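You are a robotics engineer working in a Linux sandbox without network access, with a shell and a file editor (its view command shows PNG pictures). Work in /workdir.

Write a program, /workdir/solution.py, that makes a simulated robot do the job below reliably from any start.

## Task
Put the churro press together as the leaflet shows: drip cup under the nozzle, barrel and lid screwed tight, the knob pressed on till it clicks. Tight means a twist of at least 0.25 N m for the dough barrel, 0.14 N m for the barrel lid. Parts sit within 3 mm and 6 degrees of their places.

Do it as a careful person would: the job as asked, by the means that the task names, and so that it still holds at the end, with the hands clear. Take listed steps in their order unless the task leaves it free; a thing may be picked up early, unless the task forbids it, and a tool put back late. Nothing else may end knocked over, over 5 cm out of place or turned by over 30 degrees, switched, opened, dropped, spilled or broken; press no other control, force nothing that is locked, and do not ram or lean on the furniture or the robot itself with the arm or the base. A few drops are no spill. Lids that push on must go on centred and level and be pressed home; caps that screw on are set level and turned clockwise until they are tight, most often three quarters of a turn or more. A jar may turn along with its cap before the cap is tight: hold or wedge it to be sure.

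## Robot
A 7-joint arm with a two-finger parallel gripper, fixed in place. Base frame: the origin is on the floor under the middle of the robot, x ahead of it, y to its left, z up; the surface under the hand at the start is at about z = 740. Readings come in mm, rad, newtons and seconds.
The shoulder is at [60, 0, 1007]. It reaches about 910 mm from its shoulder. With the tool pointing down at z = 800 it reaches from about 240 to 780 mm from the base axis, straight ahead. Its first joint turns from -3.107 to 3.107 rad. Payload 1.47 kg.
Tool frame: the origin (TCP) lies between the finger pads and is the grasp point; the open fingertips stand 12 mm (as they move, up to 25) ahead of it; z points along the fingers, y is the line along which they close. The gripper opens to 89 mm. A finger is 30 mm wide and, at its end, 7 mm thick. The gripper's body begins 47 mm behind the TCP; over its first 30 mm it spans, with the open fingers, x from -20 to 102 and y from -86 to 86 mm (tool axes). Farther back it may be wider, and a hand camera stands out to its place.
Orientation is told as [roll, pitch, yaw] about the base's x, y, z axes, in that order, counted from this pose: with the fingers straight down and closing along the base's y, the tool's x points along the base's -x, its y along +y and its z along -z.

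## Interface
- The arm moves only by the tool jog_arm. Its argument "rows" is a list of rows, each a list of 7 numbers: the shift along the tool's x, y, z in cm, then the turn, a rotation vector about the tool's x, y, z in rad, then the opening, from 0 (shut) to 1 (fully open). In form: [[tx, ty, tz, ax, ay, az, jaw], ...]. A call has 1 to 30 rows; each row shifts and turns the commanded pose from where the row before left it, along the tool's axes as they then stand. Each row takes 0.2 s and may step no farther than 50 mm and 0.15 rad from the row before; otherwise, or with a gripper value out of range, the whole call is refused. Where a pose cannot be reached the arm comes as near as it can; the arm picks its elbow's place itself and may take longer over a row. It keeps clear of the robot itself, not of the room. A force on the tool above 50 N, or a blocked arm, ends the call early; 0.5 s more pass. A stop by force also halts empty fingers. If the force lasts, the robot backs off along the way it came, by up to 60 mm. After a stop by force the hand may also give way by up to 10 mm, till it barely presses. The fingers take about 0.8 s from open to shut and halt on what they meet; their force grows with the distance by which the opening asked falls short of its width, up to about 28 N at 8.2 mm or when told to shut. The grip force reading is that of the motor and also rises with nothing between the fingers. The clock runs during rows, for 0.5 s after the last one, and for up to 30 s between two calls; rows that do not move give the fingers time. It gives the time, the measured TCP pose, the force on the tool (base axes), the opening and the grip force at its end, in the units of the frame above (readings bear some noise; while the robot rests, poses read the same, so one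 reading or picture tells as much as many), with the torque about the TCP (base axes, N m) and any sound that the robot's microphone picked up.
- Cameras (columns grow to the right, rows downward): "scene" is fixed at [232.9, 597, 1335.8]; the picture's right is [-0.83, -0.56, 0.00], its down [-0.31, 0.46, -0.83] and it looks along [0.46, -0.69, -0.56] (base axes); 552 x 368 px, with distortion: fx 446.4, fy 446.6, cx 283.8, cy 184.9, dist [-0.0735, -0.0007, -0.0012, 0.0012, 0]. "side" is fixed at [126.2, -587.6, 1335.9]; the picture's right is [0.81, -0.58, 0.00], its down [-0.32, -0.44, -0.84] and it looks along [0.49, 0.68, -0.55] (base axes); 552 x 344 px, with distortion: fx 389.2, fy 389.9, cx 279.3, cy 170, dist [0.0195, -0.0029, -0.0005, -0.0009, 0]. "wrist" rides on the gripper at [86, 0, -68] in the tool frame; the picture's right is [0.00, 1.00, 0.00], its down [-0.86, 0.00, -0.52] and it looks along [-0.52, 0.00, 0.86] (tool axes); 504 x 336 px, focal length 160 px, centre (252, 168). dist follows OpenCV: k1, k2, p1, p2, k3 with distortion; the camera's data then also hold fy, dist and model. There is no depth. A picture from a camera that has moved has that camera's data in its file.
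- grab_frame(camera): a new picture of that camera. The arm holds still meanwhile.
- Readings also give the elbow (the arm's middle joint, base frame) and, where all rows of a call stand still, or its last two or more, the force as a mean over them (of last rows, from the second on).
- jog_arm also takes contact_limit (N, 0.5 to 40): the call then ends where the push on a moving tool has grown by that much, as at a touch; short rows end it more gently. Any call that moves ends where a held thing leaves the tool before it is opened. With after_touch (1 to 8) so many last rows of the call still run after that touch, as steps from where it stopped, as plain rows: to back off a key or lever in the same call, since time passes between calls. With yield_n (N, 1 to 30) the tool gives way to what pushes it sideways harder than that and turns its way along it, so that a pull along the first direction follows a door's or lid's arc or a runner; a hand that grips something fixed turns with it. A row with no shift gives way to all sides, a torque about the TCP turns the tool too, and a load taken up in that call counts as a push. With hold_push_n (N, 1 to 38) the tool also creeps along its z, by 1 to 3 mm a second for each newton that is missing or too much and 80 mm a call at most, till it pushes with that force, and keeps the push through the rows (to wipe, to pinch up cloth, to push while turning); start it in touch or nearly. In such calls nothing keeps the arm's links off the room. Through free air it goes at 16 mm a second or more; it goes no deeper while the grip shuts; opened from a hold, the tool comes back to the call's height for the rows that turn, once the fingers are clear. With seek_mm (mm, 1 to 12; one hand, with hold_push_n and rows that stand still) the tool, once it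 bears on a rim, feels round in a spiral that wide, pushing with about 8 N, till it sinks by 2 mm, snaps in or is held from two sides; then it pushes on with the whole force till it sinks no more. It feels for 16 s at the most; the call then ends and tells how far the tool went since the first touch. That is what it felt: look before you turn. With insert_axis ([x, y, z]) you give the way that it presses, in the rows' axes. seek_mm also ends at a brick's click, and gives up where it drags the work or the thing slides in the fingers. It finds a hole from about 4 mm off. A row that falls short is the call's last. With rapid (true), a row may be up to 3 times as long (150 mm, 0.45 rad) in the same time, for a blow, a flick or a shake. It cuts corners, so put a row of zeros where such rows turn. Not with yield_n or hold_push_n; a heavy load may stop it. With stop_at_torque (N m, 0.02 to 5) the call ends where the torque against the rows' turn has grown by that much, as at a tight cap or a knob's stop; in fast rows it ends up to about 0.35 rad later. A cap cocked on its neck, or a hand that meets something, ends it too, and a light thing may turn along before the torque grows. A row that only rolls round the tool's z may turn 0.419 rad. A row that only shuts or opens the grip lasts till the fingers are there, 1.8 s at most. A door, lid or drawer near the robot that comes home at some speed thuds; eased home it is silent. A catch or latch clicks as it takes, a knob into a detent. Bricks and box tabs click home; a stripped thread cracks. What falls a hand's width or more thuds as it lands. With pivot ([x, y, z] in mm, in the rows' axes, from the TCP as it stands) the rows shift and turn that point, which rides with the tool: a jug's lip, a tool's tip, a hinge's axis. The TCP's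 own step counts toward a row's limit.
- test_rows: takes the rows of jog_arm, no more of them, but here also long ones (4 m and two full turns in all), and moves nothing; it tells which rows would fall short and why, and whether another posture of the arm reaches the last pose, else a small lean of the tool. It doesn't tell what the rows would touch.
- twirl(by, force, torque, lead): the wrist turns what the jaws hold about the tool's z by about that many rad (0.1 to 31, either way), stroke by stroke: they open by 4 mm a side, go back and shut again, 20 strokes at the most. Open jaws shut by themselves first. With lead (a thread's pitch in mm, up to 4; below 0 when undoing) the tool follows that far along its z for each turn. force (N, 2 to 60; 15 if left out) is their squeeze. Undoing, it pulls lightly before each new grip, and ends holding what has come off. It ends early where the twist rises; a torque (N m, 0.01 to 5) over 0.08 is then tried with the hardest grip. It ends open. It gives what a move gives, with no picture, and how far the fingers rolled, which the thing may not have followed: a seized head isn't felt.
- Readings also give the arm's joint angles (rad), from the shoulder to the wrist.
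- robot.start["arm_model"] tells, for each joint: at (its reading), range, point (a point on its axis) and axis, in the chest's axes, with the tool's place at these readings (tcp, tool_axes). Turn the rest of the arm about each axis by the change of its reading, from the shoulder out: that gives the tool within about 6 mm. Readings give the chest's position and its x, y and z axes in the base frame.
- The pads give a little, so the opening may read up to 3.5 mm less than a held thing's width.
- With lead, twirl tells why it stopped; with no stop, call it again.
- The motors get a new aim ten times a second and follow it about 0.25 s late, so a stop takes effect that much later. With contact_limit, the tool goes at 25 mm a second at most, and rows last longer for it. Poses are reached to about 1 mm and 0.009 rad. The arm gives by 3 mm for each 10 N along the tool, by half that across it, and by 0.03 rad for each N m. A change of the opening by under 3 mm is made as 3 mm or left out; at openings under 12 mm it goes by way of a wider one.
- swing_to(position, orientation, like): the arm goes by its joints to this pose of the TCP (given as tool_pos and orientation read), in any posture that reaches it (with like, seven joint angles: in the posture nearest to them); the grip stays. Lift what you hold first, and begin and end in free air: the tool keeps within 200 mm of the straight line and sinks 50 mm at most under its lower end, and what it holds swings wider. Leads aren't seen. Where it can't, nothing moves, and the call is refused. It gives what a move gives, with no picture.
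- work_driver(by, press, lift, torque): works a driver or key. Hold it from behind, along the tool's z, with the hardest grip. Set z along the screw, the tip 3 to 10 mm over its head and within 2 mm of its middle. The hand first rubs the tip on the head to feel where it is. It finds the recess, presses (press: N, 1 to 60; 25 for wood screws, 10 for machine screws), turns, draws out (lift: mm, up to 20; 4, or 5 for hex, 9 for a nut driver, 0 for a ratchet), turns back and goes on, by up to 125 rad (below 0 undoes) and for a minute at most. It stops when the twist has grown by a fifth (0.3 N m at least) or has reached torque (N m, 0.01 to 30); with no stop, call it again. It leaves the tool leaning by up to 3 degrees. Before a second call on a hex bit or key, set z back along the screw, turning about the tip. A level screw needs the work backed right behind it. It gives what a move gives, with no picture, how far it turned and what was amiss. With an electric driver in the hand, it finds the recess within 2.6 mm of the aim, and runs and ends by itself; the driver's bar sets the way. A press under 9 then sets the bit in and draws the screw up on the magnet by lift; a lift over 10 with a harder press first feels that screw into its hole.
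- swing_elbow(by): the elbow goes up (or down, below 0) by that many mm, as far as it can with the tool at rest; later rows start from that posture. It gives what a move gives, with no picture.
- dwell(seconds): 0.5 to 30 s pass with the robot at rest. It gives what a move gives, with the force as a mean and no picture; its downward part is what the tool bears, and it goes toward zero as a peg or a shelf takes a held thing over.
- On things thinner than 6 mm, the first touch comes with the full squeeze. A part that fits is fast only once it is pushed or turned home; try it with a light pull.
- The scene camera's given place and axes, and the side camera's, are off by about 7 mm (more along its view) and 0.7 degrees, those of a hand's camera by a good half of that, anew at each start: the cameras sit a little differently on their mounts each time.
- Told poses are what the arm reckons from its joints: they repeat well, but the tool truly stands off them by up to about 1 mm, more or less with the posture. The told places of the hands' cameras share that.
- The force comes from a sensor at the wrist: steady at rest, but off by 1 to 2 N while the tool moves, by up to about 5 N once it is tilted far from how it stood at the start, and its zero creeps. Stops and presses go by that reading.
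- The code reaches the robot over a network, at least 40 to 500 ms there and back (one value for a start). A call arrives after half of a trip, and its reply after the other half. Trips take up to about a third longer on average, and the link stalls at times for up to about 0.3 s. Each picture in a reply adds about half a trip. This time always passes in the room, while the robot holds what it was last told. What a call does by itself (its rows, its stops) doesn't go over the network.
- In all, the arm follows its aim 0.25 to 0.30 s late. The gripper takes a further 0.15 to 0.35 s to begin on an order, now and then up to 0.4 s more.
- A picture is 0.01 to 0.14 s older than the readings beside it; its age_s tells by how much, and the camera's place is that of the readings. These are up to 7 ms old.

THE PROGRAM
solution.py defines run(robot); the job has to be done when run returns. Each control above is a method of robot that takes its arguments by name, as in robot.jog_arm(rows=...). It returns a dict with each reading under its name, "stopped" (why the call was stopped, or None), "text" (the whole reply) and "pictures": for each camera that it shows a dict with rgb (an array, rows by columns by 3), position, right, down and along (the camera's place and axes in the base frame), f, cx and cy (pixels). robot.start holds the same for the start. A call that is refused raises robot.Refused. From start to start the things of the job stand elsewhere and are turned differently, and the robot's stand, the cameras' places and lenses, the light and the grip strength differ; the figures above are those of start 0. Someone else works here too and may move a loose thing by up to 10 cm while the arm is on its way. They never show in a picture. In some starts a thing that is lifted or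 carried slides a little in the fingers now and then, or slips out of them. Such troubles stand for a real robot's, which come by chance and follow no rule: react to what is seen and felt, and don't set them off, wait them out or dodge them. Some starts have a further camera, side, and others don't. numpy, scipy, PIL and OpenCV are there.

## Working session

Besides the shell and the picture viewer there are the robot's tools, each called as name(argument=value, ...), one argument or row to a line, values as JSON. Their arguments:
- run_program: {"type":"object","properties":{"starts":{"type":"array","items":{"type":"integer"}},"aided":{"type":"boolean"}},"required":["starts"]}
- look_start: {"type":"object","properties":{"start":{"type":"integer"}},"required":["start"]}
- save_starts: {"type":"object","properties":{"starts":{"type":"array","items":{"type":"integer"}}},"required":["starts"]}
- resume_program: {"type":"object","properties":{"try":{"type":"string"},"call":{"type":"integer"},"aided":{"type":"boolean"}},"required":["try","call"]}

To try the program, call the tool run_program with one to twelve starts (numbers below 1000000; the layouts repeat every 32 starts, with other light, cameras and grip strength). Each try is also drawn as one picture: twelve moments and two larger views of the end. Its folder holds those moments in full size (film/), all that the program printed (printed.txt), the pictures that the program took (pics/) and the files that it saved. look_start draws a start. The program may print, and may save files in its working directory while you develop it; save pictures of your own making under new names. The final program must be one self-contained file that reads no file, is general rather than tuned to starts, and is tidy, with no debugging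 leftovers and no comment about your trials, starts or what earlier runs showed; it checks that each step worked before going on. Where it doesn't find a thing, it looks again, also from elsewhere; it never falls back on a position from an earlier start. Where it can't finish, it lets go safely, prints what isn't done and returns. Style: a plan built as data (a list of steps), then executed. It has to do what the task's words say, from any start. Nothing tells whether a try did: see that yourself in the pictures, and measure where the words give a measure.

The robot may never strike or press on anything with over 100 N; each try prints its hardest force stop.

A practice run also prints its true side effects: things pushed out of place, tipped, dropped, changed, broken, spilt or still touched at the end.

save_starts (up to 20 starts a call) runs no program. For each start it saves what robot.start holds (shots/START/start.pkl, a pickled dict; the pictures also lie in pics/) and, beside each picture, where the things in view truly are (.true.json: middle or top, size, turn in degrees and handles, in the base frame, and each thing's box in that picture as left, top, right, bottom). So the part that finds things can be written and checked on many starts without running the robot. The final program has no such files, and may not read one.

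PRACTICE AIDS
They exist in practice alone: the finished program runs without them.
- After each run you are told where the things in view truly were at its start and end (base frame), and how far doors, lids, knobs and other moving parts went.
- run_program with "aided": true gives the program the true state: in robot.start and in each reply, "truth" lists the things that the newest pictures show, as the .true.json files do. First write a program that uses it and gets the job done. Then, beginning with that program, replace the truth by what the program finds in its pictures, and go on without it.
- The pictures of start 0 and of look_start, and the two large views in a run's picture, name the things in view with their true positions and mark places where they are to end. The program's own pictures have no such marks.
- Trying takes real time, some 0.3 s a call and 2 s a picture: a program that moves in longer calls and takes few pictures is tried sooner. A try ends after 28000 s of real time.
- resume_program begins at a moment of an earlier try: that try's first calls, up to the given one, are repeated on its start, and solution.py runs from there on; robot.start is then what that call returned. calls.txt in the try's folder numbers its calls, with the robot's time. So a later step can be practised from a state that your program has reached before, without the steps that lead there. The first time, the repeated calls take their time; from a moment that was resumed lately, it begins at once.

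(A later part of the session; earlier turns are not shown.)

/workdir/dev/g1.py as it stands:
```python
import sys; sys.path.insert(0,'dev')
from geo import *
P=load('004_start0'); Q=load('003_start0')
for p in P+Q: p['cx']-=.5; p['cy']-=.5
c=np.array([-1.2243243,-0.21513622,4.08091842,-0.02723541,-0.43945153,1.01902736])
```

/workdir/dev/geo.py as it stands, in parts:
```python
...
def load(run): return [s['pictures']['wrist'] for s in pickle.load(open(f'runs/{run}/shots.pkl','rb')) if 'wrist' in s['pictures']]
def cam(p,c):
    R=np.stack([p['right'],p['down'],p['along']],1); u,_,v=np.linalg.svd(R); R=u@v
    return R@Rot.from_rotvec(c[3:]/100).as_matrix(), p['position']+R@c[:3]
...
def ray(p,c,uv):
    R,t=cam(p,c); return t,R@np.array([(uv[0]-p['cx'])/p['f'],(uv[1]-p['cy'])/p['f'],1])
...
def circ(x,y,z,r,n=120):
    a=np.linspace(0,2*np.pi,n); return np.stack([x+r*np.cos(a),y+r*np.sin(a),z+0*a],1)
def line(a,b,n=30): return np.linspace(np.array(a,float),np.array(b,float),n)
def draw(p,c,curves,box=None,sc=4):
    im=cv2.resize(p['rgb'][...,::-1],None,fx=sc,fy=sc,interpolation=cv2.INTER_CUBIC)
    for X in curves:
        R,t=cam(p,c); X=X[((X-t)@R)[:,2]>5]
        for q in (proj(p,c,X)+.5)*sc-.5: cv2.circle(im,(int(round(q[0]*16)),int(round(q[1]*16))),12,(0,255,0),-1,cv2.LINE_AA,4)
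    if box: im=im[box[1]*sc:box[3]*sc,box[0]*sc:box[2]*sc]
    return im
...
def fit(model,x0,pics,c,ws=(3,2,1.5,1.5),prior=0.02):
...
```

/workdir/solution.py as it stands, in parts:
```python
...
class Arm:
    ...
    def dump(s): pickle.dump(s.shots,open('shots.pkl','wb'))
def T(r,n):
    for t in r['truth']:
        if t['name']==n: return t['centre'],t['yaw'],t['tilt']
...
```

```bash
cd /workdir; head -c 7000 runs/005_start0/printed.txt | cut -c1-420 | grep -v '^go' | head -70; python3 - <<'E'
import pickle,cv2,numpy as np
S=pickle.load(open('runs/005_start0/shots.pkl','rb'))
ims=[cv2.resize(list(s['pictures'].values())[0]['rgb'][...,::-1],(504,336)) for s in S[:12]]
cv2.imwrite('dev/a.png',np.vstack([np.hstack(ims[i:i+3]) for i in (0,3,6,9)]))
E
```

```text
t: 3.3
tool_pos: [520.1, -0.0, 999.8]
orientation: [-0.002, 0.0, -3.138]
wrist_force: [-0.3, 0.4, 0.1]
moment: [-0.07, -0.04, 0.0]
opening: 88.7
finger_force: 0.0
joint angles: [-0.063, -0.052, 0.061, 2.005, 0.005, 1.187, -0.007]
elbow: [97.1, 1.1, 1302.1]
chest position: [-0.0, -0.0, 1007.0]
chest axes: [[1.0, 0.0, 0.0], [0.0, 1.0, 0.0], [0.0, 0.0, 1.0]]
760 would fall short: row 15, 16, 17 (row 15: the arm is stretched; short by 15.0 mm and 0.0 rad; no clear posture reaches the last pose from here; it does with the tool turned by [0.0, -0.524, 0.0] rad about the base axes)
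850 would fall short: row 15, 16, 17 (row 15: the arm is stretched; short by 21.0 mm and 0.0 rad; no clear posture reaches the last pose from here; it does with the tool turned by [0.0, -0.524, 0.0] rad about the base axes)
940 would fall short: row 14, 15, 16, 17 (row 14: the arm is stretched; short by 20.0 mm and 0.0 rad; no clear posture reaches the last pose from here; it does with the tool turned by [0.0, -0.524, 0.0] rad about the base axes)
1020 would fall short: row 12, 13, 14, 15, 16, 17 (row 12: the arm is stretched; short by 9.0 mm and 0.0 rad; no clear posture reaches the last pose from here)
1050 would fall short: row 11, 12, 13, 14, 15, 16, 17 (row 11: the arm is stretched; short by 3.0 mm and 0.0 rad; no clear posture reaches the last pose from here)
touch 1 [449.7, -0.7, 752.0] [0.0, -0.1, 0.3] 88.7
touch 0.75 [449.8, 0.8, 759.5] [-0.1, -0.6, 0.9] 66.8
touch 0.55 [450.6, -0.4, 763.0] [0.2, -0.1, 0.3] 48.8
touch 0.3 [449.5, 0.6, 765.1] [0.0, 0.4, 0.4] 26.9
touch 0.1 [450.2, -0.2, 764.8] [0.1, 0.1, 0.1] 8.0
touch 0 [449.0, 0.1, 764.2] [0.0, -0.1, 0.1] 0.0
t: 47.1
tool_pos: [652.9, -29.5, 828.0]
orientation: [0.009, 0.0, 1.574]
wrist_force: [-3.4, 0.3, 0.7]
mean force: [-2.71, 0.26, 1.05]
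moment: [0.02, -0.13, 0.01]
opening: 66.0
finger_force: 27.9
joint angles: [0.0, 0.571, -0.061, 1.665, 0.042, 0.915, 1.491]
elbow: [262.0, -2.9, 1224.8]
joints allow a turn about the tool's z of: [2.094, -5.061]
chest position: [-0.1, -0.0, 1007.0]
chest axes: [[1.0, 0.0, 0.0001], [0.0, 1.0, 0.0], [-0.0001, 0.0, 1.0]]
t: 48.5
tool_pos: [651.4, -29.8, 830.2]
orientation: [0.009, 0.0, 1.574]
wrist_force: [0.7, 0.2, -22.0]
moment: [-0.02, -0.24, 0.02]
opening: 66.0
finger_force: 28.0
joint angles: [0.002, 0.562, -0.061, 1.672, 0.042, 0.918, 1.491]
elbow: [260.0, -3.0, 1227.1]
joints allow a turn about the tool's z of: [2.094, -5.061]
chest position: [0.4, -0.0, 1007.0]
chest axes: [[1.0, 0.0, -0.0005], [0.0, 1.0, 0.0], [0.0005, 0.0, 1.0]]
t: 49.5
tool_pos: [651.4, -29.9, 830.1]
orientation: [0.009, 0.0, 1.574]
wrist_force: [0.0, 0.0, -22.8]
mean force: [0.04, 0.09, -22.68]
moment: [0.0, -0.26, 0.0]
opening: 66.0
finger_force: 28.1
joint angles: [0.002, 0.562, -0.061, 1.672, 0.042, 0.918, 1.491]
elbow: [260.0, -3.0, 1227.1]
chest position: [0.4, -0.0, 1007.0]
chest axes: [[1.0, 0.0, -0.0005], [0.0, 1.0, 0.
```

View /workdir/dev/a.png

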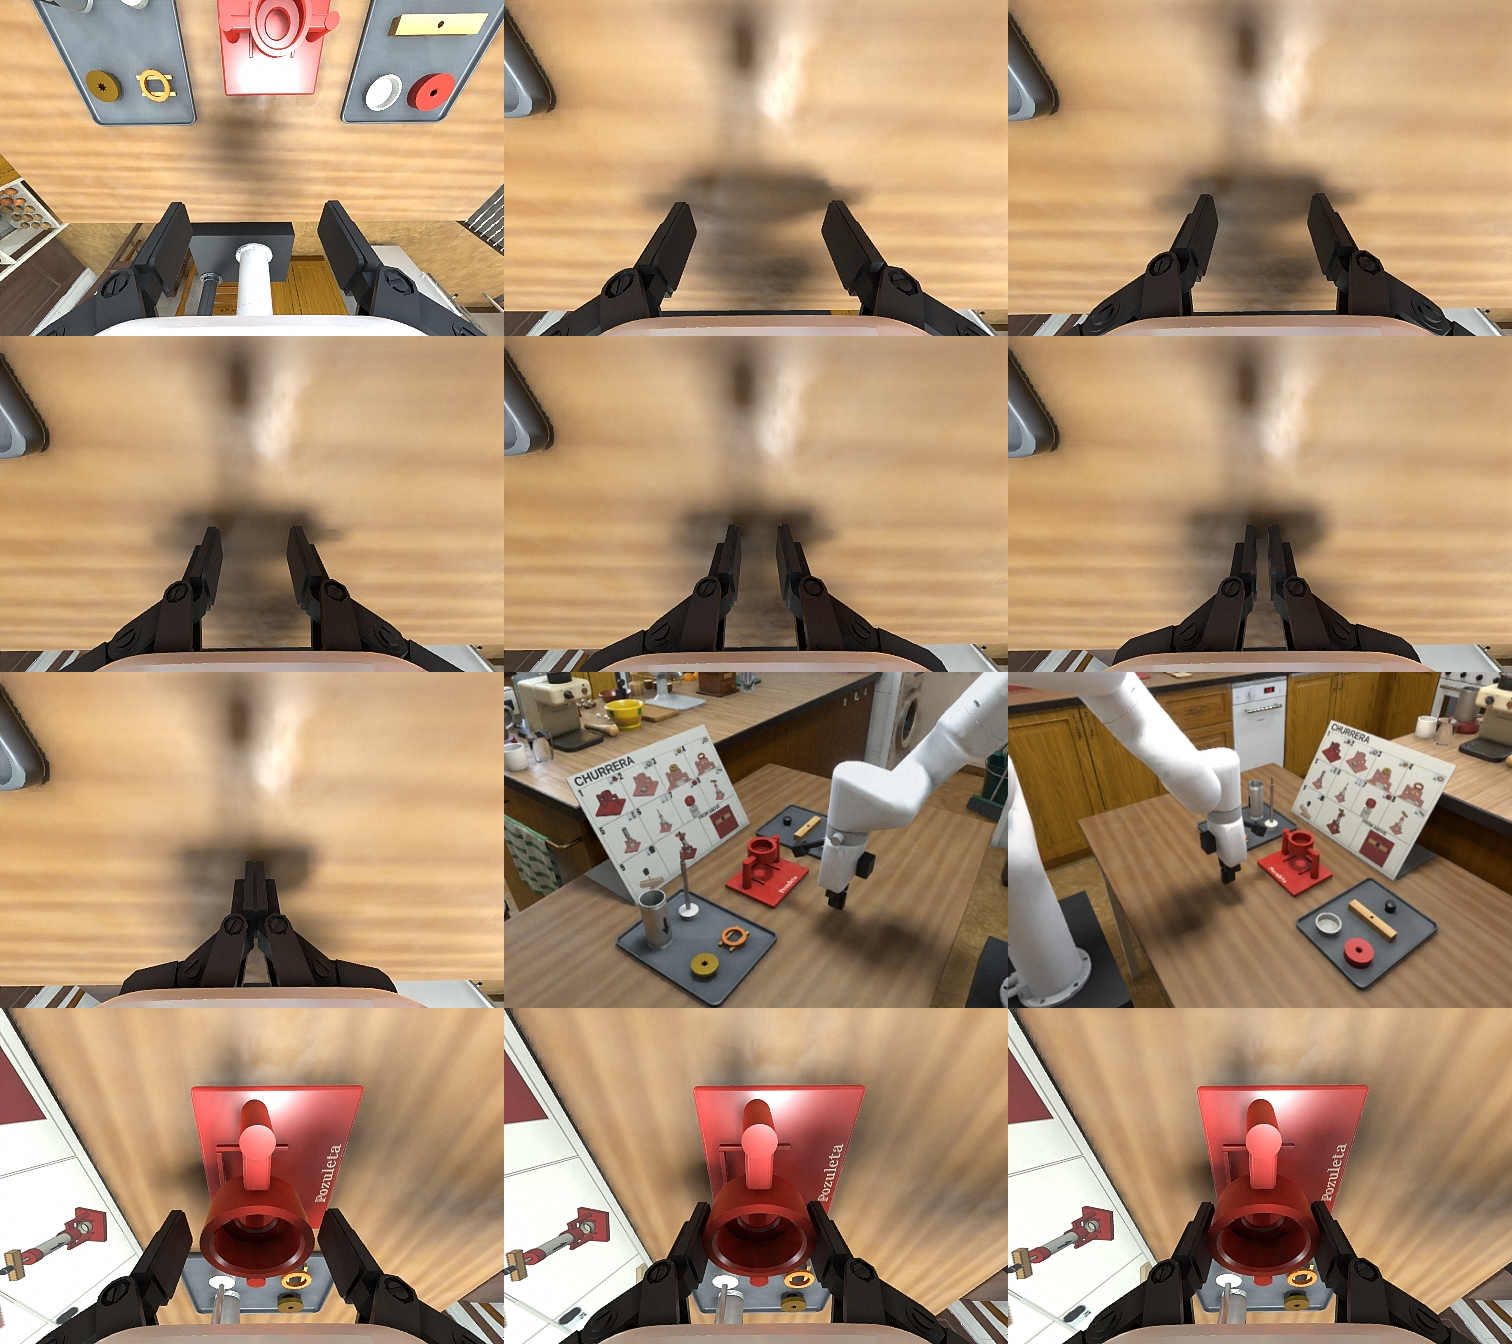

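```bash
cd /workdir; cat > dev/t.py <<'E'
from g1 import *
x,y=653,-30
m=lambda v,p:[line((v[0],-90,v[2]),(v[0],30,v[2]))]
for zp in (755,):
  k=[(567.5,-110,zp),(702.5,-110,zp),(702.5,50,zp),(567.5,50,zp)]
  C=[line(k[i],k[i-1]) for i in range(4)]+[circ(x,y+60,zp,9,40),circ(x,y-60,zp,9,40)]
  for s in (-1,1):
    for yy in (29,33):
      C+=[line((x-33,y+s*yy,761),(x+33,y+s*yy,761),20)]
    C+=[line((x-33,y+s*29,zp),(x+33,y+s*29,zp),20)]
  C+=[line((x+29,y-29,zp),(x+29,y+29,zp),20),line((x+29,y-29,761),(x+29,y+29,761),20)]
ims=[draw(P[9],c,C,(170,180,340,245),5),draw(P[11],c,C,(200,70,370,135),5),draw(Q[11],c,C,(0,190,170,255),5),draw(Q[8],c,C,(170,180,340,245),5),draw(P[10],c,C,(50,160,220,225),5),draw(P[9],c,C,(100,115,270,180),5)]
cv2.imwrite('dev/a.png',np.vstack([np.hstack(ims[i:i+2]) for i in (0,2,4)]))
# plunger
m=lambda x,p:[circ(705,165,*x)]
print(fit(m,[910,3.5],[Q[4],Q[3],Q[13],Q[0]],c), fit(m,[882,5],[Q[4],Q[3],Q[13]],c,ws=(6,3,2,1)))
def zof(p,uv,x=705,y=165):
    t,d=ray(p,c,uv); s=((np.array([x,y])-t[:2])@d[:2])/(d[:2]@d[:2]); return t+d*s
print(zof(Q[4],(330+332/5,30+513/5)),zof(Q[4],(330+460/5,30+692/5)))
def wid(p,a,b,X):
    R,t=cam(p,c); da=ray(p,c,a)[1]; db=ray(p,c,b)[1]; return np.arccos(da@db/np.linalg.norm(da)/np.linalg.norm(db))*np.linalg.norm(np.array(X)-t)
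print(wid(Q[4],(330+280/5,30+535/5),(330+385/5,30+492/5),(705,165,885)),wid(Q[4],(330+412/5,30+708/5),(330+506/5,30+678/5),(705,165,909)))
m=lambda x,p:[circ(*x)]
print('handle hole',fit(m,[660,-270,762,4.5],[Q[14],Q[15],P[7]],c))
print('nozzle bottom',fit(lambda x,p:[circ(585,255,x[0],24.5)[40:80]],[754],[Q[12]],c))
E
python3 dev/t.py
```

```text
(array([908.57,   3.46]), np.float64(0.27)) (array([883.76,   4.2 ]), np.float64(0.46))
[705.2427678  164.80475411 883.38528508] [705.10926164 164.91240818 908.55365935]
9.815807431940115 7.146785723829312
handle hole (array([ 660.43, -269.92,  761.48,    3.88]), np.float64(0.2))
nozzle bottom (array([755.26]), np.float64(0.25))
```

View /workdir/dev/a.png

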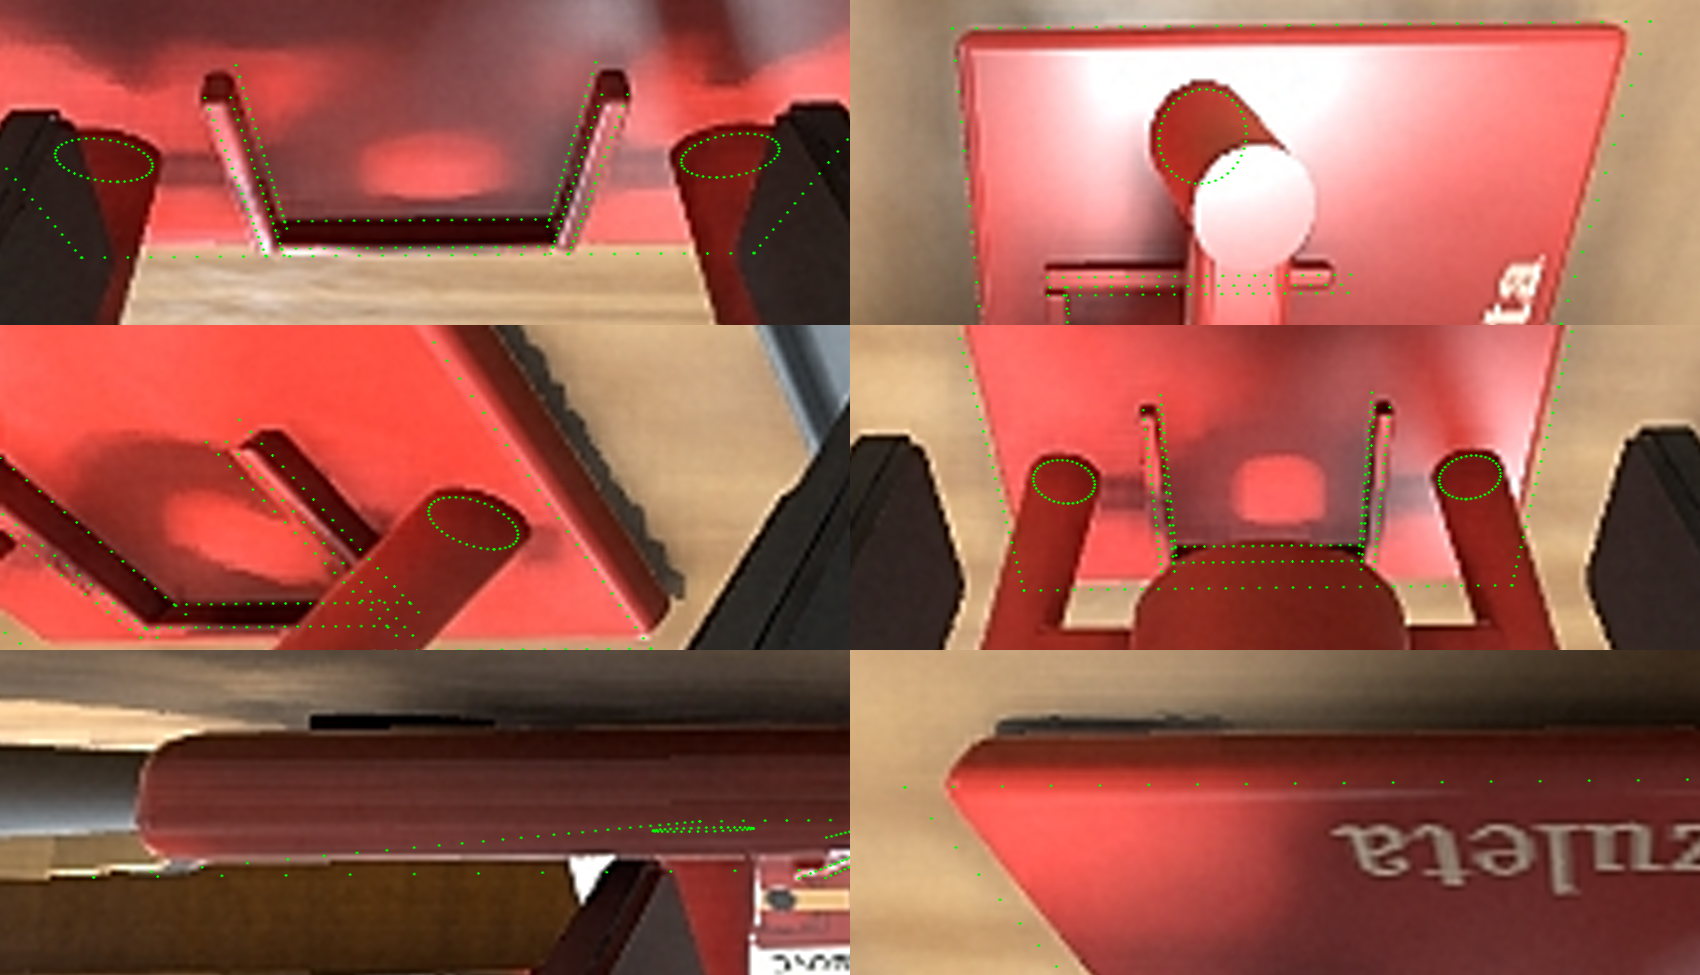

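```bash
cd /workdir; cat > dev/base2.py <<'E'
import numpy as np, cv2, pickle
from scipy.spatial.transform import Rotation as Rot
R0=np.diag([-1.,1,-1]); PI=np.pi
def ori(o): return Rot.from_euler('xyz',o).as_matrix()@R0
def tip(w): return 25.1-55+np.sqrt(55**2-(w/2-9)**2)
def pose(yaw,lean=0,toward=0):
    return Rot.from_rotvec(lean*np.array([np.sin(toward),-np.cos(toward),0])).as_matrix()@ori([0,0,yaw])
def brief(r):
    skip=('t:','tool_pos','orientation','wrist_force','moment','opening','finger_force','joint','elbow','chest','mean force')
    ex=[l for l in r['text'].split('\n') if not l.startswith(skip)]
    return f"t{r['t']} {r['tool_pos']} {r['orientation']} F{r.get('mean force',r['wrist_force'])} M{r['moment']} o{r['opening']} g{r['finger_force']} {r['stopped'] or ''} {ex or ''}"
class Arm:
    def __init__(s,robot):
        s.r=robot; s.take(robot.start); s.jaw=min(1,s.last['opening']/88.7); s.shots=[]
    def take(s,r,tag=''):
        s.last=r; s.p=np.array(r['tool_pos'],float); s.R=ori(r['orientation']); print(tag,brief(r)); return r
    def rows(s,p,R,jaw,step=45,turn=0.14):
        p=np.array(p,float); rv=Rot.from_matrix(s.R.T@R).as_rotvec()
        n=max(1,int(np.ceil(max(np.linalg.norm(p-s.p)/step,np.linalg.norm(rv)/turn))))
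        Rc=s.R.copy(); out=[]
        for i in range(n):
            out.append([*(Rc.T@(p-s.p)/n/10),*(rv/n),jaw]); Rc=Rc@Rot.from_rotvec(rv/n).as_matrix()
        return [[float(x) for x in r] for r in out]
    def go(s,p,R=None,w=None,step=45,turn=0.14,fine=0,**kw):
        R=s.R if R is None else R
        if w is not None: s.jaw=min(1,w/88.7)
        rows=s.rows(p,R,s.jaw,step,turn)
        for i in range(0,len(rows),30):
            r=s.take(s.r.jog_arm(rows=rows[i:i+30],**kw),f'go{np.round(p,1).tolist()}')
            if r['stopped']: return r
        for i in range(fine):
            if np.linalg.norm(s.p-p)<.3 and Rot.from_matrix(s.R.T@R).magnitude()<.003: break
            r=s.take(s.r.jog_arm(rows=s.rows(p,R,s.jaw)),'   fine')
        return r
    def by(s,d,**kw): return s.go(s.p+d,**kw)
    def grip(s,w):
        s.jaw=min(1,w/88.7); return s.take(s.r.jog_arm(rows=[[0]*6+[s.jaw]]),'grip')
    def still(s,n,**kw): return s.take(s.r.jog_arm(rows=[[0]*6+[s.jaw]]*n,**kw),f'still{kw}')
    def snap(s,cam='wrist',show=()):
        r=s.r.grab_frame(camera=cam); s.shots.append({**r,'state':s.last}); pickle.dump(s.shots,open('shots.pkl','wb'))
        print('snap',len(s.shots)-1,[(t['name'],t['centre'],t['yaw'],t['tilt']) for t in r.get('truth',[]) if any(n in t['name'] for n in show)])
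        return r
E
cat dev/base2.py > solution.py; cat >> solution.py <<'E'
def run(robot):
    a=Arm(robot)
    a.take(robot.swing_to(position=[520,0,1000],orientation=[0,0,np.pi],like=[0,0,0,1.6,0,1.6,0]))
    V=pose(PI); X,Y=653,-30
    def pick(x,y,ztip,w,R=V,hi=880,pre=None):
        z=ztip+tip(w)
        a.go([a.p[0],a.p[1],max(hi,a.p[2])],R); a.go([x,y,max(hi,a.p[2])],R,w=pre or w+16); a.go([x,y,z+25],R,fine=1); a.snap(); a.go([x,y,z],R,fine=3); a.grip(0); a.snap(); a.go([x,y,hi],R); a.snap()
    # cup
    pick(570,-225,754,56,hi=860)
    a.go([X-60,Y,860],V); a.go([X-60,Y,790],V,fine=3); a.snap()
    a.go([X-60,Y,778],V,contact_limit=3,step=3); a.grip(68); a.snap(show=['cup'])
    a.by([0,0,30]); T=pose(PI,.3,0)
    def at(d): return np.array([X-d,Y,766])-T@[15,0,25]
    a.go(at(95)+[0,0,25],T,w=20); a.go(at(95),T,fine=2); a.snap()
    a.go(at(22),T,contact_limit=4,step=5); a.snap(show=['cup','stand']); print(a.p+a.R@[15,0,25])
    a.go(at(90),T); a.snap(show=['cup']); a.go([540,-30,880],V)
    # nozzle
    pick(585,255,758,49)
    a.go([X,Y,880],V); a.go([X,Y,864],V,fine=3); a.snap(); a.go([X,Y,852],V,contact_limit=3,step=2); a.snap(); a.grip(58); a.by([0,0,30]); a.snap(show=['nozzle'])
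    # ring
    H=pose(PI/2)
    pick(585,168,754.5,49,R=H)
    a.go([X,Y,880],H); a.go([X,Y,864],H,fine=3); a.snap(); a.go([X,Y,852],H,contact_limit=3,step=2); a.snap(); a.grip(58); a.by([0,0,30]); a.snap(show=['ring'])
    # barrel
    a.go([600,100,960],V)
    pick(705,250,825,49,hi=955)
    a.go([X,Y,955],V); a.go([X,Y,943],V,fine=3); a.snap(); a.go([X,Y,920],V,contact_limit=4,step=2); a.snap(show=['barrel'])
    for i in range(2):
        a.take(robot.twirl(by=12,force=25,torque=0.35,lead=3),'twirl'); a.snap(show=['barrel','stand'])
E
```

```text
(no output)
```

run_program(
  starts=[0],
  aided=true,
)

```text
start 0: the program ran to its end; ended at 177 s after 108 calls; force stops 0; side effects: none; picture: runs/006_start0/film.png
truly, at the start (base frame, mm): press stand middle [635.0, -30.0, 787.0], turned -90.0 degrees; drip cup middle [570.0, -225.0, 753.0], turned -90.0 degrees; star nozzle middle [585.0, 255.0, 753.0], turned -90.0 degrees; sealing ring middle [585.0, 168.0, 755.0], turned -90.0 degrees; plunger middle [705.0, 165.0, 827.0], turned -90.0 degrees; cross handle middle [660.0, -270.0, 753.0], turned -90.0 degrees; dough barrel middle [705.0, 250.0, 799.0], turned -90.0 degrees; barrel lid middle [570.0, -312.0, 753.0], turned -90.0 degrees; top knob middle [727.0, -270.0, 756.0], turned -90.0 degrees; grey spares tray middle [645.0, -270.0, 746.0], turned -90.0 degrees
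truly, at the end (base frame, mm): press stand middle [635.0, -30.0, 787.0], turned -90.0 degrees; drip cup middle [613.0, -223.0, 753.0], turned -82.0 degrees; star nozzle middle [653.0, -31.0, 809.0], turned -91.0 degrees; sealing ring middle [652.0, -30.0, 821.0], turned -91.0 degrees; plunger middle [706.0, 165.0, 827.0], turned -91.0 degrees; cross handle middle [660.0, -270.0, 753.0], turned -90.0 degrees; dough barrel middle [653.0, -30.0, 879.0], turned -95.0 degrees; barrel lid middle [570.0, -312.0, 753.0], turned -90.0 degrees; top knob middle [727.0, -270.0, 756.0], turned -90.0 degrees; churro press leaflet middle [915.0, -4.0, 873.0], turned -90.0 degrees; grey spares tray middle [645.0, -270.0, 746.0], turned -90.0 degrees; grey parts tray middle [645.0, 210.0, 746.0], turned -90.0 degrees
.5, 0.0, 0.5] M[0.01, 0.08, 0.0] o64.8 g0.0  
   fine t91.4 [704.7, 250.3, 847.0] [0.004, -0.003, -3.14] F[0.0, 0.0, -0.1] M[-0.01, 0.0, 0.0] o64.8 g0.1  
   fine t92.2 [704.6, 250.0, 848.2] [-0.002, 0.004, -3.141] F[-0.1, 0.0, -0.1] M[-0.01, -0.02, 0.01] o64.8 g0.0  
   fine t93.0 [704.6, 250.0, 847.8] [-0.002, 0.004, -3.141] F[0.1, 0.0, -0.2] M[-0.01, 0.02, 0.01] o64.8 g0.1  
grip t95.0 [705.5, 249.2, 846.8] [-0.005, 0.0, -3.14] F[0.3, -0.29, 0.05] M[-0.09, -0.04, 0.0] o49.1 g28.1  
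snap 21 []
go[705, 250, 955] t96.5 [704.7, 251.0, 955.8] [0.005, -0.002, -3.14] F[0.3, 0.5, -1.1] M[-0.07, 0.05, 0.01] o49.1 g27.6  
snap 22 []
go[653, -30, 955] t99.4 [652.6, -28.9, 954.8] [-0.002, -0.002, 3.136] F[0.3, 0.2, -1.7] M[-0.03, 0.05, 0.0] o49.1 g27.6  
go[653, -30, 943] t101.0 [653.5, -30.6, 943.2] [-0.001, -0.002, -3.138] F[-0.2, 0.3, -1.5] M[-0.05, -0.02, -0.01] o49.1 g27.7  
   fine t102.6 [652.1, -30.1, 941.9] [-0.001, -0.002, -3.138] F[-0.1, 0.0, -1.6] M[0.0, 0.0, 0.0] o49.1 g27.5  
   fine t103.5 [653.3, -29.8, 943.4] [0.005, 0.003, 3.137] F[-0.1, 0.3, -1.5] M[-0.04, -0.02, 0.01] o49.1 g28.0  
   fine t104.3 [652.7, -30.7, 943.1] [-0.007, 0.005, 3.136] F[-0.1, 0.1, -1.5] M[0.0, -0.01, 0.02] o49.1 g28.0  
snap 23 []
go[653, -30, 920] t106.4 [652.9, -30.2, 932.8] [-0.002, -0.002, -3.138] F[-0.3, 0.2, -0.3] M[0.0, 0.04, 0.02] o49.1 g27.9 stopped in row 7: the force on the tool changed by as much as was asked; the commanded pose now lies on the row's line, as far along as the tool got ["stopped in row 7: the force on the tool changed by as much as was asked; the commanded pose now lies on the row's line, as far along as the tool got"]
snap 24 [('dough barrel', [653.0, -30.0, 885.0], -90.0, 0), ('barrel lid', [570.0, -312.0, 753.0], -90.0, 0)]
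twirl t151.5 [652.5, -30.7, 926.9] [0.007, 0.0, 0.567] F[-0.02, -0.22, 0.04] M[0.06, 0.05, 0.0] o74.0 g0.0  ['fingers rolled: 12.008', 'strokes: 5']
snap 25 [('press stand', [635.0, -30.0, 787.0], -90.0, 0), ('dough barrel', [653.0, -30.0, 879.0], -58.0, 0), ('barrel lid', [570.0, -312.0, 753.0], -90.0, 0)]
twirl t176.6 [652.2, -31.0, 927.3] [0.0, 0.002, -2.297] F[0.1, 0.26, 0.13] M[-0.04, 0.02, 0.01] o73.6 g0.2 the twist at the wrist rose to the torque asked for ['fingers rolled: 0.524', 'strokes: 2', 'stopped: the twist at the wrist rose to the torque asked for']
snap 26 [('press stand', [635.0, -30.0, 787.0], -90.0, 0), ('dough barrel', [653.0, -30.0, 879.0], -95.0, 0), ('barrel lid', [570.0, -312.0, 753.0], -90.0, 0)]
```

```bash
cd /workdir; cut -c1-175 runs/006_start0/printed.txt | head -75; cat > dev/sh.py <<'E'
import pickle,cv2,numpy as np,sys,glob
run=sorted(glob.glob(f'runs/{sys.argv[1]}*'))[-1]
S=pickle.load(open(f'{run}/shots.pkl','rb'))
idx=eval(sys.argv[2]); nc=int(sys.argv[3]) if len(sys.argv)>3 else 3; sc=float(sys.argv[4]) if len(sys.argv)>4 else 1
box=eval(sys.argv[5]) if len(sys.argv)>5 else (0,0,504,336)
ims=[]
for i in idx:
    im=cv2.resize(list(S[i]['pictures'].values())[0]['rgb'][...,::-1],(504,336))[box[1]:box[3],box[0]:box[2]]
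    im=cv2.resize(im,None,fx=sc,fy=sc,interpolation=cv2.INTER_CUBIC); cv2.putText(im,str(i),(3,16),0,.6,(255,0,255),2); ims.append(im)
while len(ims)%nc: ims.append(ims[0]*0)
cv2.imwrite('dev/a.png',np.vstack([np.hstack(ims[i:i+nc]) for i in range(0,len(ims),nc)]))
E
python3 dev/sh.py 006 "[0,1,2,9,11,13,15,17,19,21,23,26]" 4 1.25 "(100,60,404,336)"
```

```text
 t0.0 [399.9, -100.7, 1044.9] [0.0, 0.0, 0.0] F[0.0, 0.0, 0.0] M[0.0, 0.0, 0.0] o88.7 g0.1  
 t3.3 [520.4, -0.6, 1000.4] [-0.002, -0.002, -3.138] F[0.0, 0.2, -0.2] M[-0.03, 0.0, 0.0] o88.7 g0.0  
go[520.4, -0.6, 1000.4] t4.4 [520.3, -0.7, 1000.3] [0.004, 0.003, 3.141] F[-0.3, 0.2, -0.1] M[-0.03, -0.04, 0.01] o88.7 g0.0  
go[570.0, -225.0, 1000.3] t6.2 [569.4, -224.6, 999.7] [-0.002, -0.003, -3.14] F[0.4, 0.3, -0.1] M[-0.06, 0.06, 0.0] o72.1 g0.0  
go[570.0, -225.0, 800.7] t7.8 [570.7, -225.3, 800.5] [0.0, -0.002, 3.142] F[0.2, 0.1, 0.3] M[-0.02, 0.0, 0.01] o72.1 g0.0  
   fine t8.7 [569.4, -224.3, 800.9] [0.0, -0.002, 3.142] F[0.0, 0.2, -0.1] M[-0.03, 0.01, 0.01] o72.1 g0.2  
snap 0 []
go[570.0, -225.0, 775.7] t9.6 [570.4, -225.3, 775.8] [-0.004, 0.007, 3.133] F[0.0, 0.0, -0.3] M[0.01, 0.0, 0.0] o72.1 g0.0  
   fine t10.4 [569.6, -225.1, 775.5] [0.002, -0.004, -3.138] F[0.1, 0.4, -0.2] M[-0.06, 0.02, 0.01] o72.1 g0.1  
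   fine t11.2 [569.7, -225.1, 775.6] [0.002, -0.004, -3.138] F[0.1, 0.4, -0.2] M[-0.07, 0.03, 0.01] o72.1 g0.0  
   fine t12.0 [570.4, -224.7, 775.6] [-0.002, 0.005, 3.136] F[0.0, -0.2, -0.5] M[0.02, 0.01, 0.01] o72.1 g0.0  
grip t14.0 [570.4, -224.6, 775.7] [-0.002, 0.005, 3.136] F[0.07, -0.14, -0.51] M[0.03, 0.02, 0.02] o0.0 g22.6  
snap 1 []
go[570, -225, 860] t15.2 [568.8, -225.1, 859.4] [0.002, -0.002, -3.138] F[0.2, 0.5, -0.3] M[-0.06, 0.04, -0.01] o0.0 g22.1  
snap 2 []
go[593, -30, 860] t16.9 [594.3, -30.5, 860.9] [0.002, 0.005, 3.141] F[-0.1, 0.1, -0.3] M[-0.02, -0.01, 0.01] o0.0 g22.5  
go[593, -30, 790] t17.9 [593.7, -29.4, 790.5] [-0.003, -0.003, 3.142] F[0.0, 0.0, 0.5] M[-0.01, 0.0, 0.01] o0.0 g22.9  
   fine t18.7 [592.2, -29.7, 789.1] [0.003, 0.0, -3.141] F[0.1, 0.2, -0.2] M[-0.03, 0.02, 0.01] o0.0 g23.1  
   fine t19.5 [592.7, -30.6, 790.3] [0.004, 0.002, 3.142] F[-0.1, 0.1, -0.2] M[-0.02, 0.0, 0.01] o0.0 g22.4  
   fine t20.3 [593.8, -29.6, 790.4] [-0.004, -0.004, 3.142] F[0.0, 0.3, -0.1] M[-0.05, 0.0, 0.01] o0.0 g23.1  
snap 3 []
go[593, -30, 778] t21.7 [593.1, -30.1, 787.4] [-0.004, 0.0, 3.142] F[0.5, 0.2, 0.0] M[-0.05, 0.01, 0.01] o0.0 g22.5 stopped in row 4: the force on the tool changed by as much 
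grip t23.6 [592.9, -30.0, 787.5] [-0.004, 0.0, 3.142] F[-0.01, 0.32, -0.19] M[-0.06, 0.01, 0.02] o68.3 g0.1  
snap 4 [('drip cup', [613.0, -223.0, 753.0], -82.0, 0)]
go[592.9, -30.0, 817.5] t24.5 [592.1, -29.3, 817.1] [-0.002, 0.0, -3.141] F[-0.1, 0.4, 0.1] M[-0.06, 0.0, 0.0] o68.3 g0.0  
go[536.3, -30.0, 810.5] t25.7 [537.4, -29.9, 810.9] [-0.003, 0.302, -3.142] F[-0.2, 0.2, 0.0] M[-0.02, -0.03, -0.02] o20.4 g0.2  
go[536.3, -30.0, 785.5] t26.5 [536.2, -30.6, 784.6] [0.002, 0.298, 3.142] F[-0.4, 0.4, -0.1] M[-0.05, -0.07, -0.02] o20.4 g0.0  
   fine t27.3 [536.8, -29.9, 786.1] [0.003, 0.299, -3.141] F[0.0, 0.4, -0.2] M[-0.06, -0.02, -0.01] o20.4 g0.2  
   fine t28.1 [535.4, -29.6, 785.0] [-0.002, 0.307, 3.142] F[0.2, 0.2, 0.0] M[-0.03, 0.02, 0.0] o20.4 g0.1  
snap 5 []
go[609.3, -30.0, 785.5] t31.9 [609.6, -30.4, 785.9] [0.002, 0.297, -3.142] F[0.2, 0.6, -0.4] M[-0.09, 0.0, -0.02] o20.4 g0.0  
snap 6 [('press stand', [635.0, -30.0, 787.0], -90.0, 0), ('drip cup', [613.0, -223.0, 753.0], -82.0, 0)]
[631.25956624 -30.45882292 766.38437215]
go[541.3, -30.0, 785.5] t33.0 [541.1, -29.3, 785.3] [0.002, 0.298, -3.141] F[0.1, 0.2, 0.5] M[-0.03, 0.04, 0.0] o20.4 g0.0  
snap 7 [('drip cup', [613.0, -223.0, 753.0], -82.0, 0)]
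go[540, -30, 880] t34.3 [539.8, -31.1, 878.8] [-0.007, -0.002, 3.138] F[-0.4, 0.6, -0.1] M[-0.09, -0.03, 0.0] o20.4 g0.1  
go[539.8, -31.1, 880.0] t35.1 [540.3, -30.9, 880.5] [0.0, 0.004, 3.138] F[0.2, 0.1, -0.4] M[-0.02, 0.03, 0.01] o20.4 g0.2  
go[585.0, 255.0, 880.5] t37.9 [584.0, 254.7, 880.6] [0.002, 0.0, 3.142] F[0.0, 0.2, -0.1] M[-0.05, 0.01, 0.01] o64.8 g0.1  
go[585.0, 255.0, 805.9] t39.8 [585.2, 255.3, 806.7] [0.002, 0.0, -3.141] F[0.2, 0.3, 0.1] M[-0.05, 0.03, 0.01] o64.8 g0.0  
   fine t40.6 [584.9, 255.6, 805.5] [0.002, 0.0, -3.141] F[0.0, 0.0, -0.3] M[0.0, 0.02, 0.01] o64.8 g0.1  
snap 8 []
go[585.0, 255.0, 780.9] t41.5 [584.4, 256.4, 783.4] [0.0, 0.014, -3.142] F[-7.0, -0.6, 9.6] M[-0.04, -1.65, -0.05] o64.8 g0.0  
   fine t42.3 [584.7, 253.8, 778.9] [-0.001, 0.0, -3.14] F[-2.9, -0.7, 3.5] M[0.06, -0.67, -0.01] o64.8 g0.0  
   fine t43.1 [585.9, 254.8, 780.4] [-0.002, -0.015, -3.142] F[-0.3, 0.3, 0.0] M[-0.06, -0.02, -0.01] o64.8 g0.1  
   fine t44.9 [584.9, 255.2, 780.8] [-0.002, 0.005, -3.141] F[-1.1, 0.1, 1.7] M[-0.01, -0.28, 0.0] o64.8 g0.0  
grip t46.8 [584.6, 254.7, 780.7] [0.0, 0.005, 3.142] F[-0.96, 0.13, 1.97] M[-0.06, -0.24, 0.0] o48.8 g27.6  
snap 9 []
go[585, 255, 880] t48.3 [585.7, 255.1, 879.5] [0.0, -0.002, 3.142] F[0.0, 0.2, -1.5] M[-0.02, 0.0, 0.01] o48.8 g28.0  
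snap 10 []
go[653, -30, 880] t50.4 [653.2, -29.4, 879.5] [-0.002, -0.002, -3.14] F[0.0, 0.9, -1.4] M[-0.12, 0.01, 0.01] o48.8 g27.6  
go[653, -30, 864] t51.2 [653.1, -31.0, 864.0] [0.0, 0.0, 3.142] F[0.2, 0.1, -1.3] M[-0.02, 0.02, 0.01] o48.8 g27.5  
   fine t52.0 [652.9, -29.9, 863.7] [0.0, -0.002, 3.142] F[0.1, 0.4, -1.4] M[-0.07, 0.0, 0.01] o48.8 g27.6  
   fine t52.9 [653.2, -29.7, 863.8] [0.0, -0.002, 3.142] F[0.0, 0.1, -1.6] M[-0.02, 0.01, 0.01] o48.8 g27.9  
   fine t53.7 [653.2, -29.7, 863.9] [0.0, -0.002, 3.142] F[0.0, 0.1, -1.6] M[-0.02, 0.01, 0.01] o48.8 g27.4  
snap 11 []
go[653, -30, 852] t55.5 [652.8, -30.0, 857.0] [0.0, 0.0, 3.142] F[0.3, 0.2, 0.0] M[-0.06, 0.02, 0.01] o48.8 g27.5 stopped in row 6: the force on the tool changed by as much as
snap 12 []
grip t56.9 [652.7, -30.0, 856.9] [0.0, 0.0, 3.142] F[0.19, 0.22, -0.08] M[-0.03, 0.05, 0.0] o58.5 g0.0  
go[652.7, -30.0, 886.9] t57.8 [652.6, -30.0, 887.4] [0.0, 0.007, 3.142] F[0.2, -0.1, 0.5] M[0.01, 0.03, -0.01] o58.5 g0.2  
snap 13 [('star nozzle', [653.0, -31.0, 809.0], -91.0, 0)]
go[652.6, -30.0, 887.4] t61.0 [652.6, -29.6, 886.9] [0.005, -0.002, 1.566] F[-0.1, 0.4, -0.4] M[-0.05, -0.02, -0.01] o58.5 g0.1  
go[585.0, 168.0, 886.9] t62.7 [584.1, 168.2, 886.4] [-0.002, 0.007, 1.578] F[-0.3, 0.7, -0.2] M[-0.1, -0.04, -0.01] o65.3 g0.1  
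go[585.0, 168.0, 802.4] t63.7 [585.3, 167.7, 803.3] [-0.001, -0.001, 1.567] F[0.2, 0.2, 1.2] M[-0.04, 0.01, 0.0] o65.3 g0.0  
   fine t64.6 [584.7, 167.9, 801.9] [-0.001, -0.001, 1.567] F[0.1, 0.3, -0.3] M[-0.04, 0.02, 0.0] o65.3 g0.1  
snap 14 []
go[585.0, 168.0, 777.4] t65.5 [585.3, 168.6, 777.5] [0.002, 0.002, 1.576] F[0.3, 0.0, -0.2] M[0.0, 0.03, 0.0] o65.3 g0.1  
   fine t66.4 [584.8, 167.1, 776.5] [-0.004, -0.002, 1.567] F[-0.2, 0.2, -0.3] M[-0.03, -0.03, 0.0] o65.3 g0.1  
   fine t67.3 [584.9, 168.4, 777.9] [0.009, -0.005, 1.576] F[-0.2, 0.2, 0.1] M[-0.04, -0.03, 0.0] o65.3 g0.1  
   fine t68.2 [584.6, 168.1, 777.5] [-0.005, 0.0, 1.564] F[-0.2, 0.2, -0.1] M[-0.02, -0.03, 0.0] o65.3 g0.2  
grip t70.8 [584.6, 168.1, 778.4] [-0.002, 0.0, 1.566] F[-0.25, 0.02, 2.16] M[0.0, 0.09, -0.01] o24.8 g26.8  
snap 15 []
go[585, 168, 880] t72.2 [584.1, 168.1, 879.2] [0.0, 0.004, 1.574] F[0.0, -0.1, 0.0] M[0.0, 0.01, -0.01] o24.8 g26.5  
snap 16 []
go[653, -30, 880] t73.9 [653.8, -29.4, 879.5] [-0.005, -0.004, 1.569] F[-0.1, 0.2, -0.2] M[-0.02, -0.02, 0.0] o24.8 g26.4  
go[653, -30, 864] t74.7 [653.1, -30.8, 864.4] [0.002, 0.001, 1.567] F[0.0, -0.1, -0.2] M[0.0, 0.0, 0.0] o24.8 g26.8  
```

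View /workdir/dev/a.png

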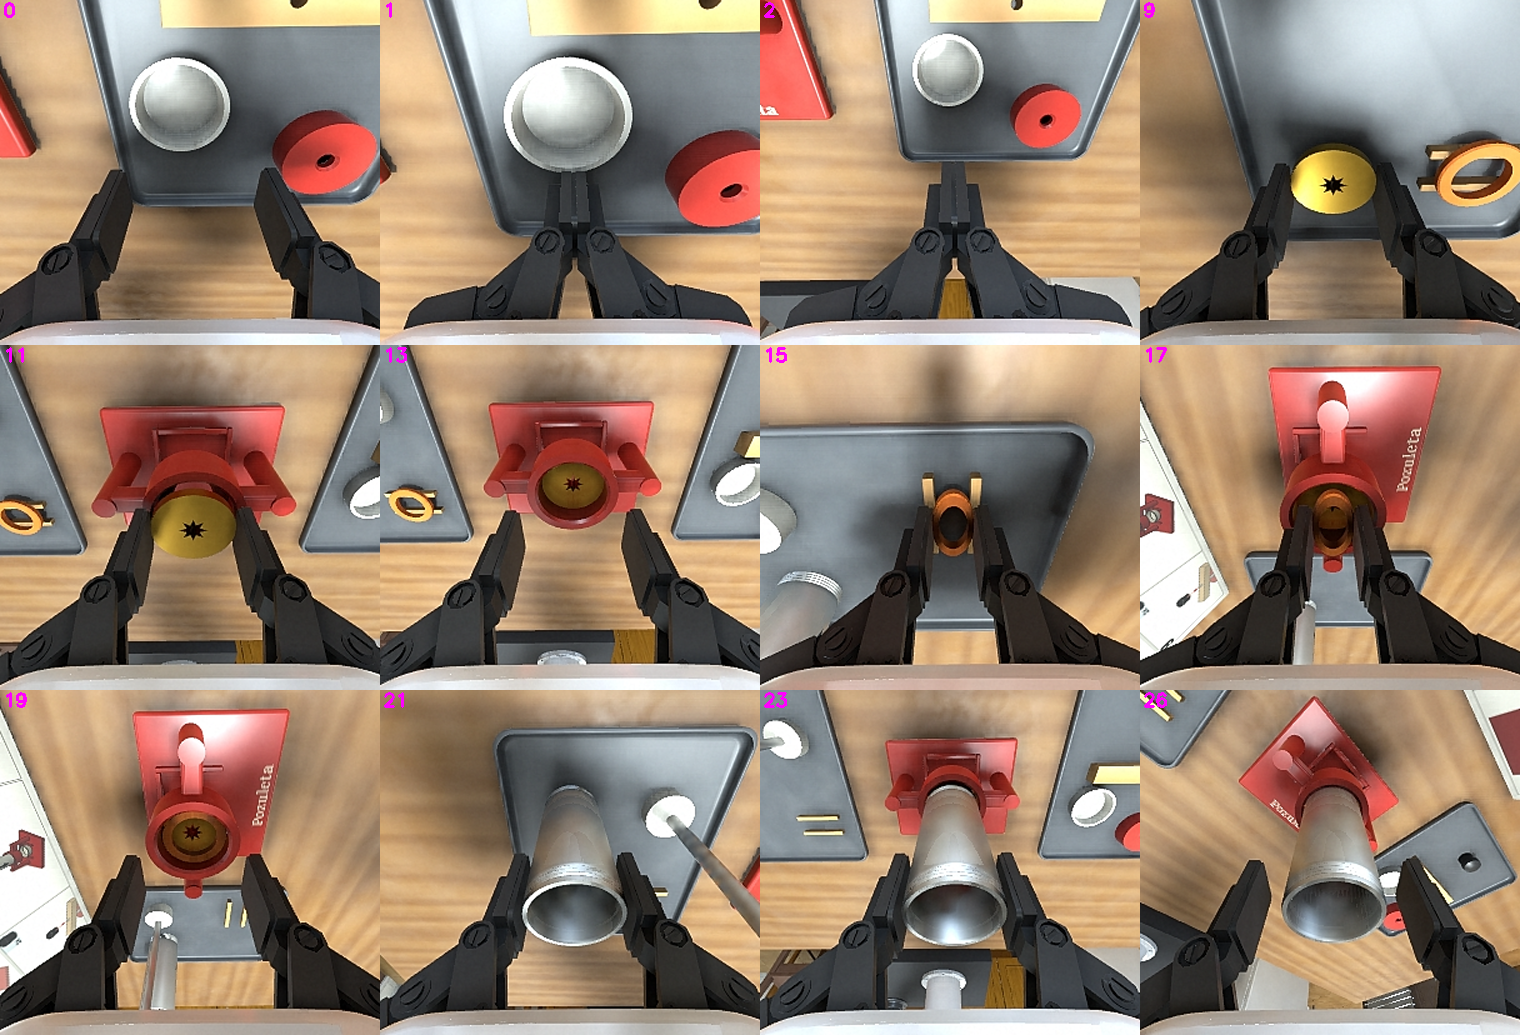

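```bash
cd /workdir; cut -c1-175 runs/006_start0/printed.txt | sed -n 79,86p; cat dev/base2.py > solution.py; cat >> solution.py <<'E'
def run(robot):
    a=Arm(robot) if 'tool_pos' in robot.start else None
    V=pose(PI); X,Y=653,-30; H=pose(PI/2); G=pose(-PI/2)
    def pick(x,y,ztip,w,R=V,hi=880,pre=None):
        z=ztip+tip(w)
        a.go([a.p[0],a.p[1],max(hi,a.p[2])],R); a.go([x,y,max(hi,a.p[2])],R,w=pre or w+16); a.go([x,y,z+25],R); a.go([x,y,z],R,fine=1); a.grip(0); a.go([x,y,hi],R); a.snap()
    a.by([0,0,70]); a.go(a.p,V)
    # cup
    a.go([613,-223,990],V)
    pick(613,-223,754,56,hi=830)
    a.go([X-100,-200,830],V); a.go([X-100,Y,830],V); a.go([X-60,Y,795],V,fine=1); a.snap()
    a.go([X-60,Y,778],V,contact_limit=3,step=3); a.grip(68); a.snap(show=['cup'])
    a.by([-10,0,25]); T=pose(PI,.3,0)
    def at(d): return np.array([X-d,Y,764])-T@[15,0,25]
    a.go(at(95)+[0,0,25],T,w=20); a.go(at(95),T,fine=1); a.snap()
    a.go(at(22),T,contact_limit=4,step=5); a.snap(show=['cup','stand']); print(a.p+a.R@[15,0,25])
    a.go(at(90),T); a.snap(show=['cup']); a.go([500,-30,880],V); a.go([520,100,1000],V)
    # plunger
    pick(705.5,165,875,10,hi=960)
    a.go([640,100,1075],V); a.go([X,Y,1103],V,fine=1); a.snap(); a.go([X,Y,1095],V,fine=1); a.snap()
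    a.go([X,Y,970],V,contact_limit=4,step=5); a.snap(show=['plunger']); a.grip(30); a.by([0,0,50]); a.snap(show=['plunger'])
    a.go([570,-312,1030],V)
    pick(570,-312,753,58,hi=860)
    a.go([570,-200,1030],V); a.go([X,Y,1030],V,fine=2); a.snap()
    a.go([X,Y,940],V,contact_limit=4,step=5); a.snap(show=['plunger','lid'])
E
```

```text
snap 17 []
go[653, -30, 852] t79.4 [653.1, -29.3, 851.9] [0.002, 0.002, 1.567] F[-0.2, 0.0, -0.3] M[0.0, -0.04, 0.0] o24.8 g26.6  
snap 18 []
grip t80.9 [654.2, -29.4, 854.2] [-0.002, 0.002, 1.567] F[-0.1, -0.17, -0.18] M[0.03, 0.01, 0.0] o58.5 g0.1  
go[654.2, -29.4, 884.2] t81.7 [652.4, -29.9, 880.5] [0.004, 0.002, 1.567] F[-0.5, -0.2, -0.2] M[0.04, -0.06, 0.0] o58.0 g0.1  
snap 19 [('sealing ring', [652.0, -30.0, 821.0], -91.0, 0)]
go[600, 100, 960] t84.8 [600.0, 100.0, 961.7] [0.0, 0.005, -3.14] F[0.2, 0.0, -0.6] M[0.0, 0.03, -0.01] o58.0 g0.0  
go[600.0, 100.0, 961.7] t85.6 [600.2, 99.6, 961.2] [-0.003, -0.007, -3.141] F[0.1, 0.1, 0.1] M[-0.03, 0.02, 0.0] o58.0 g0.0  
```

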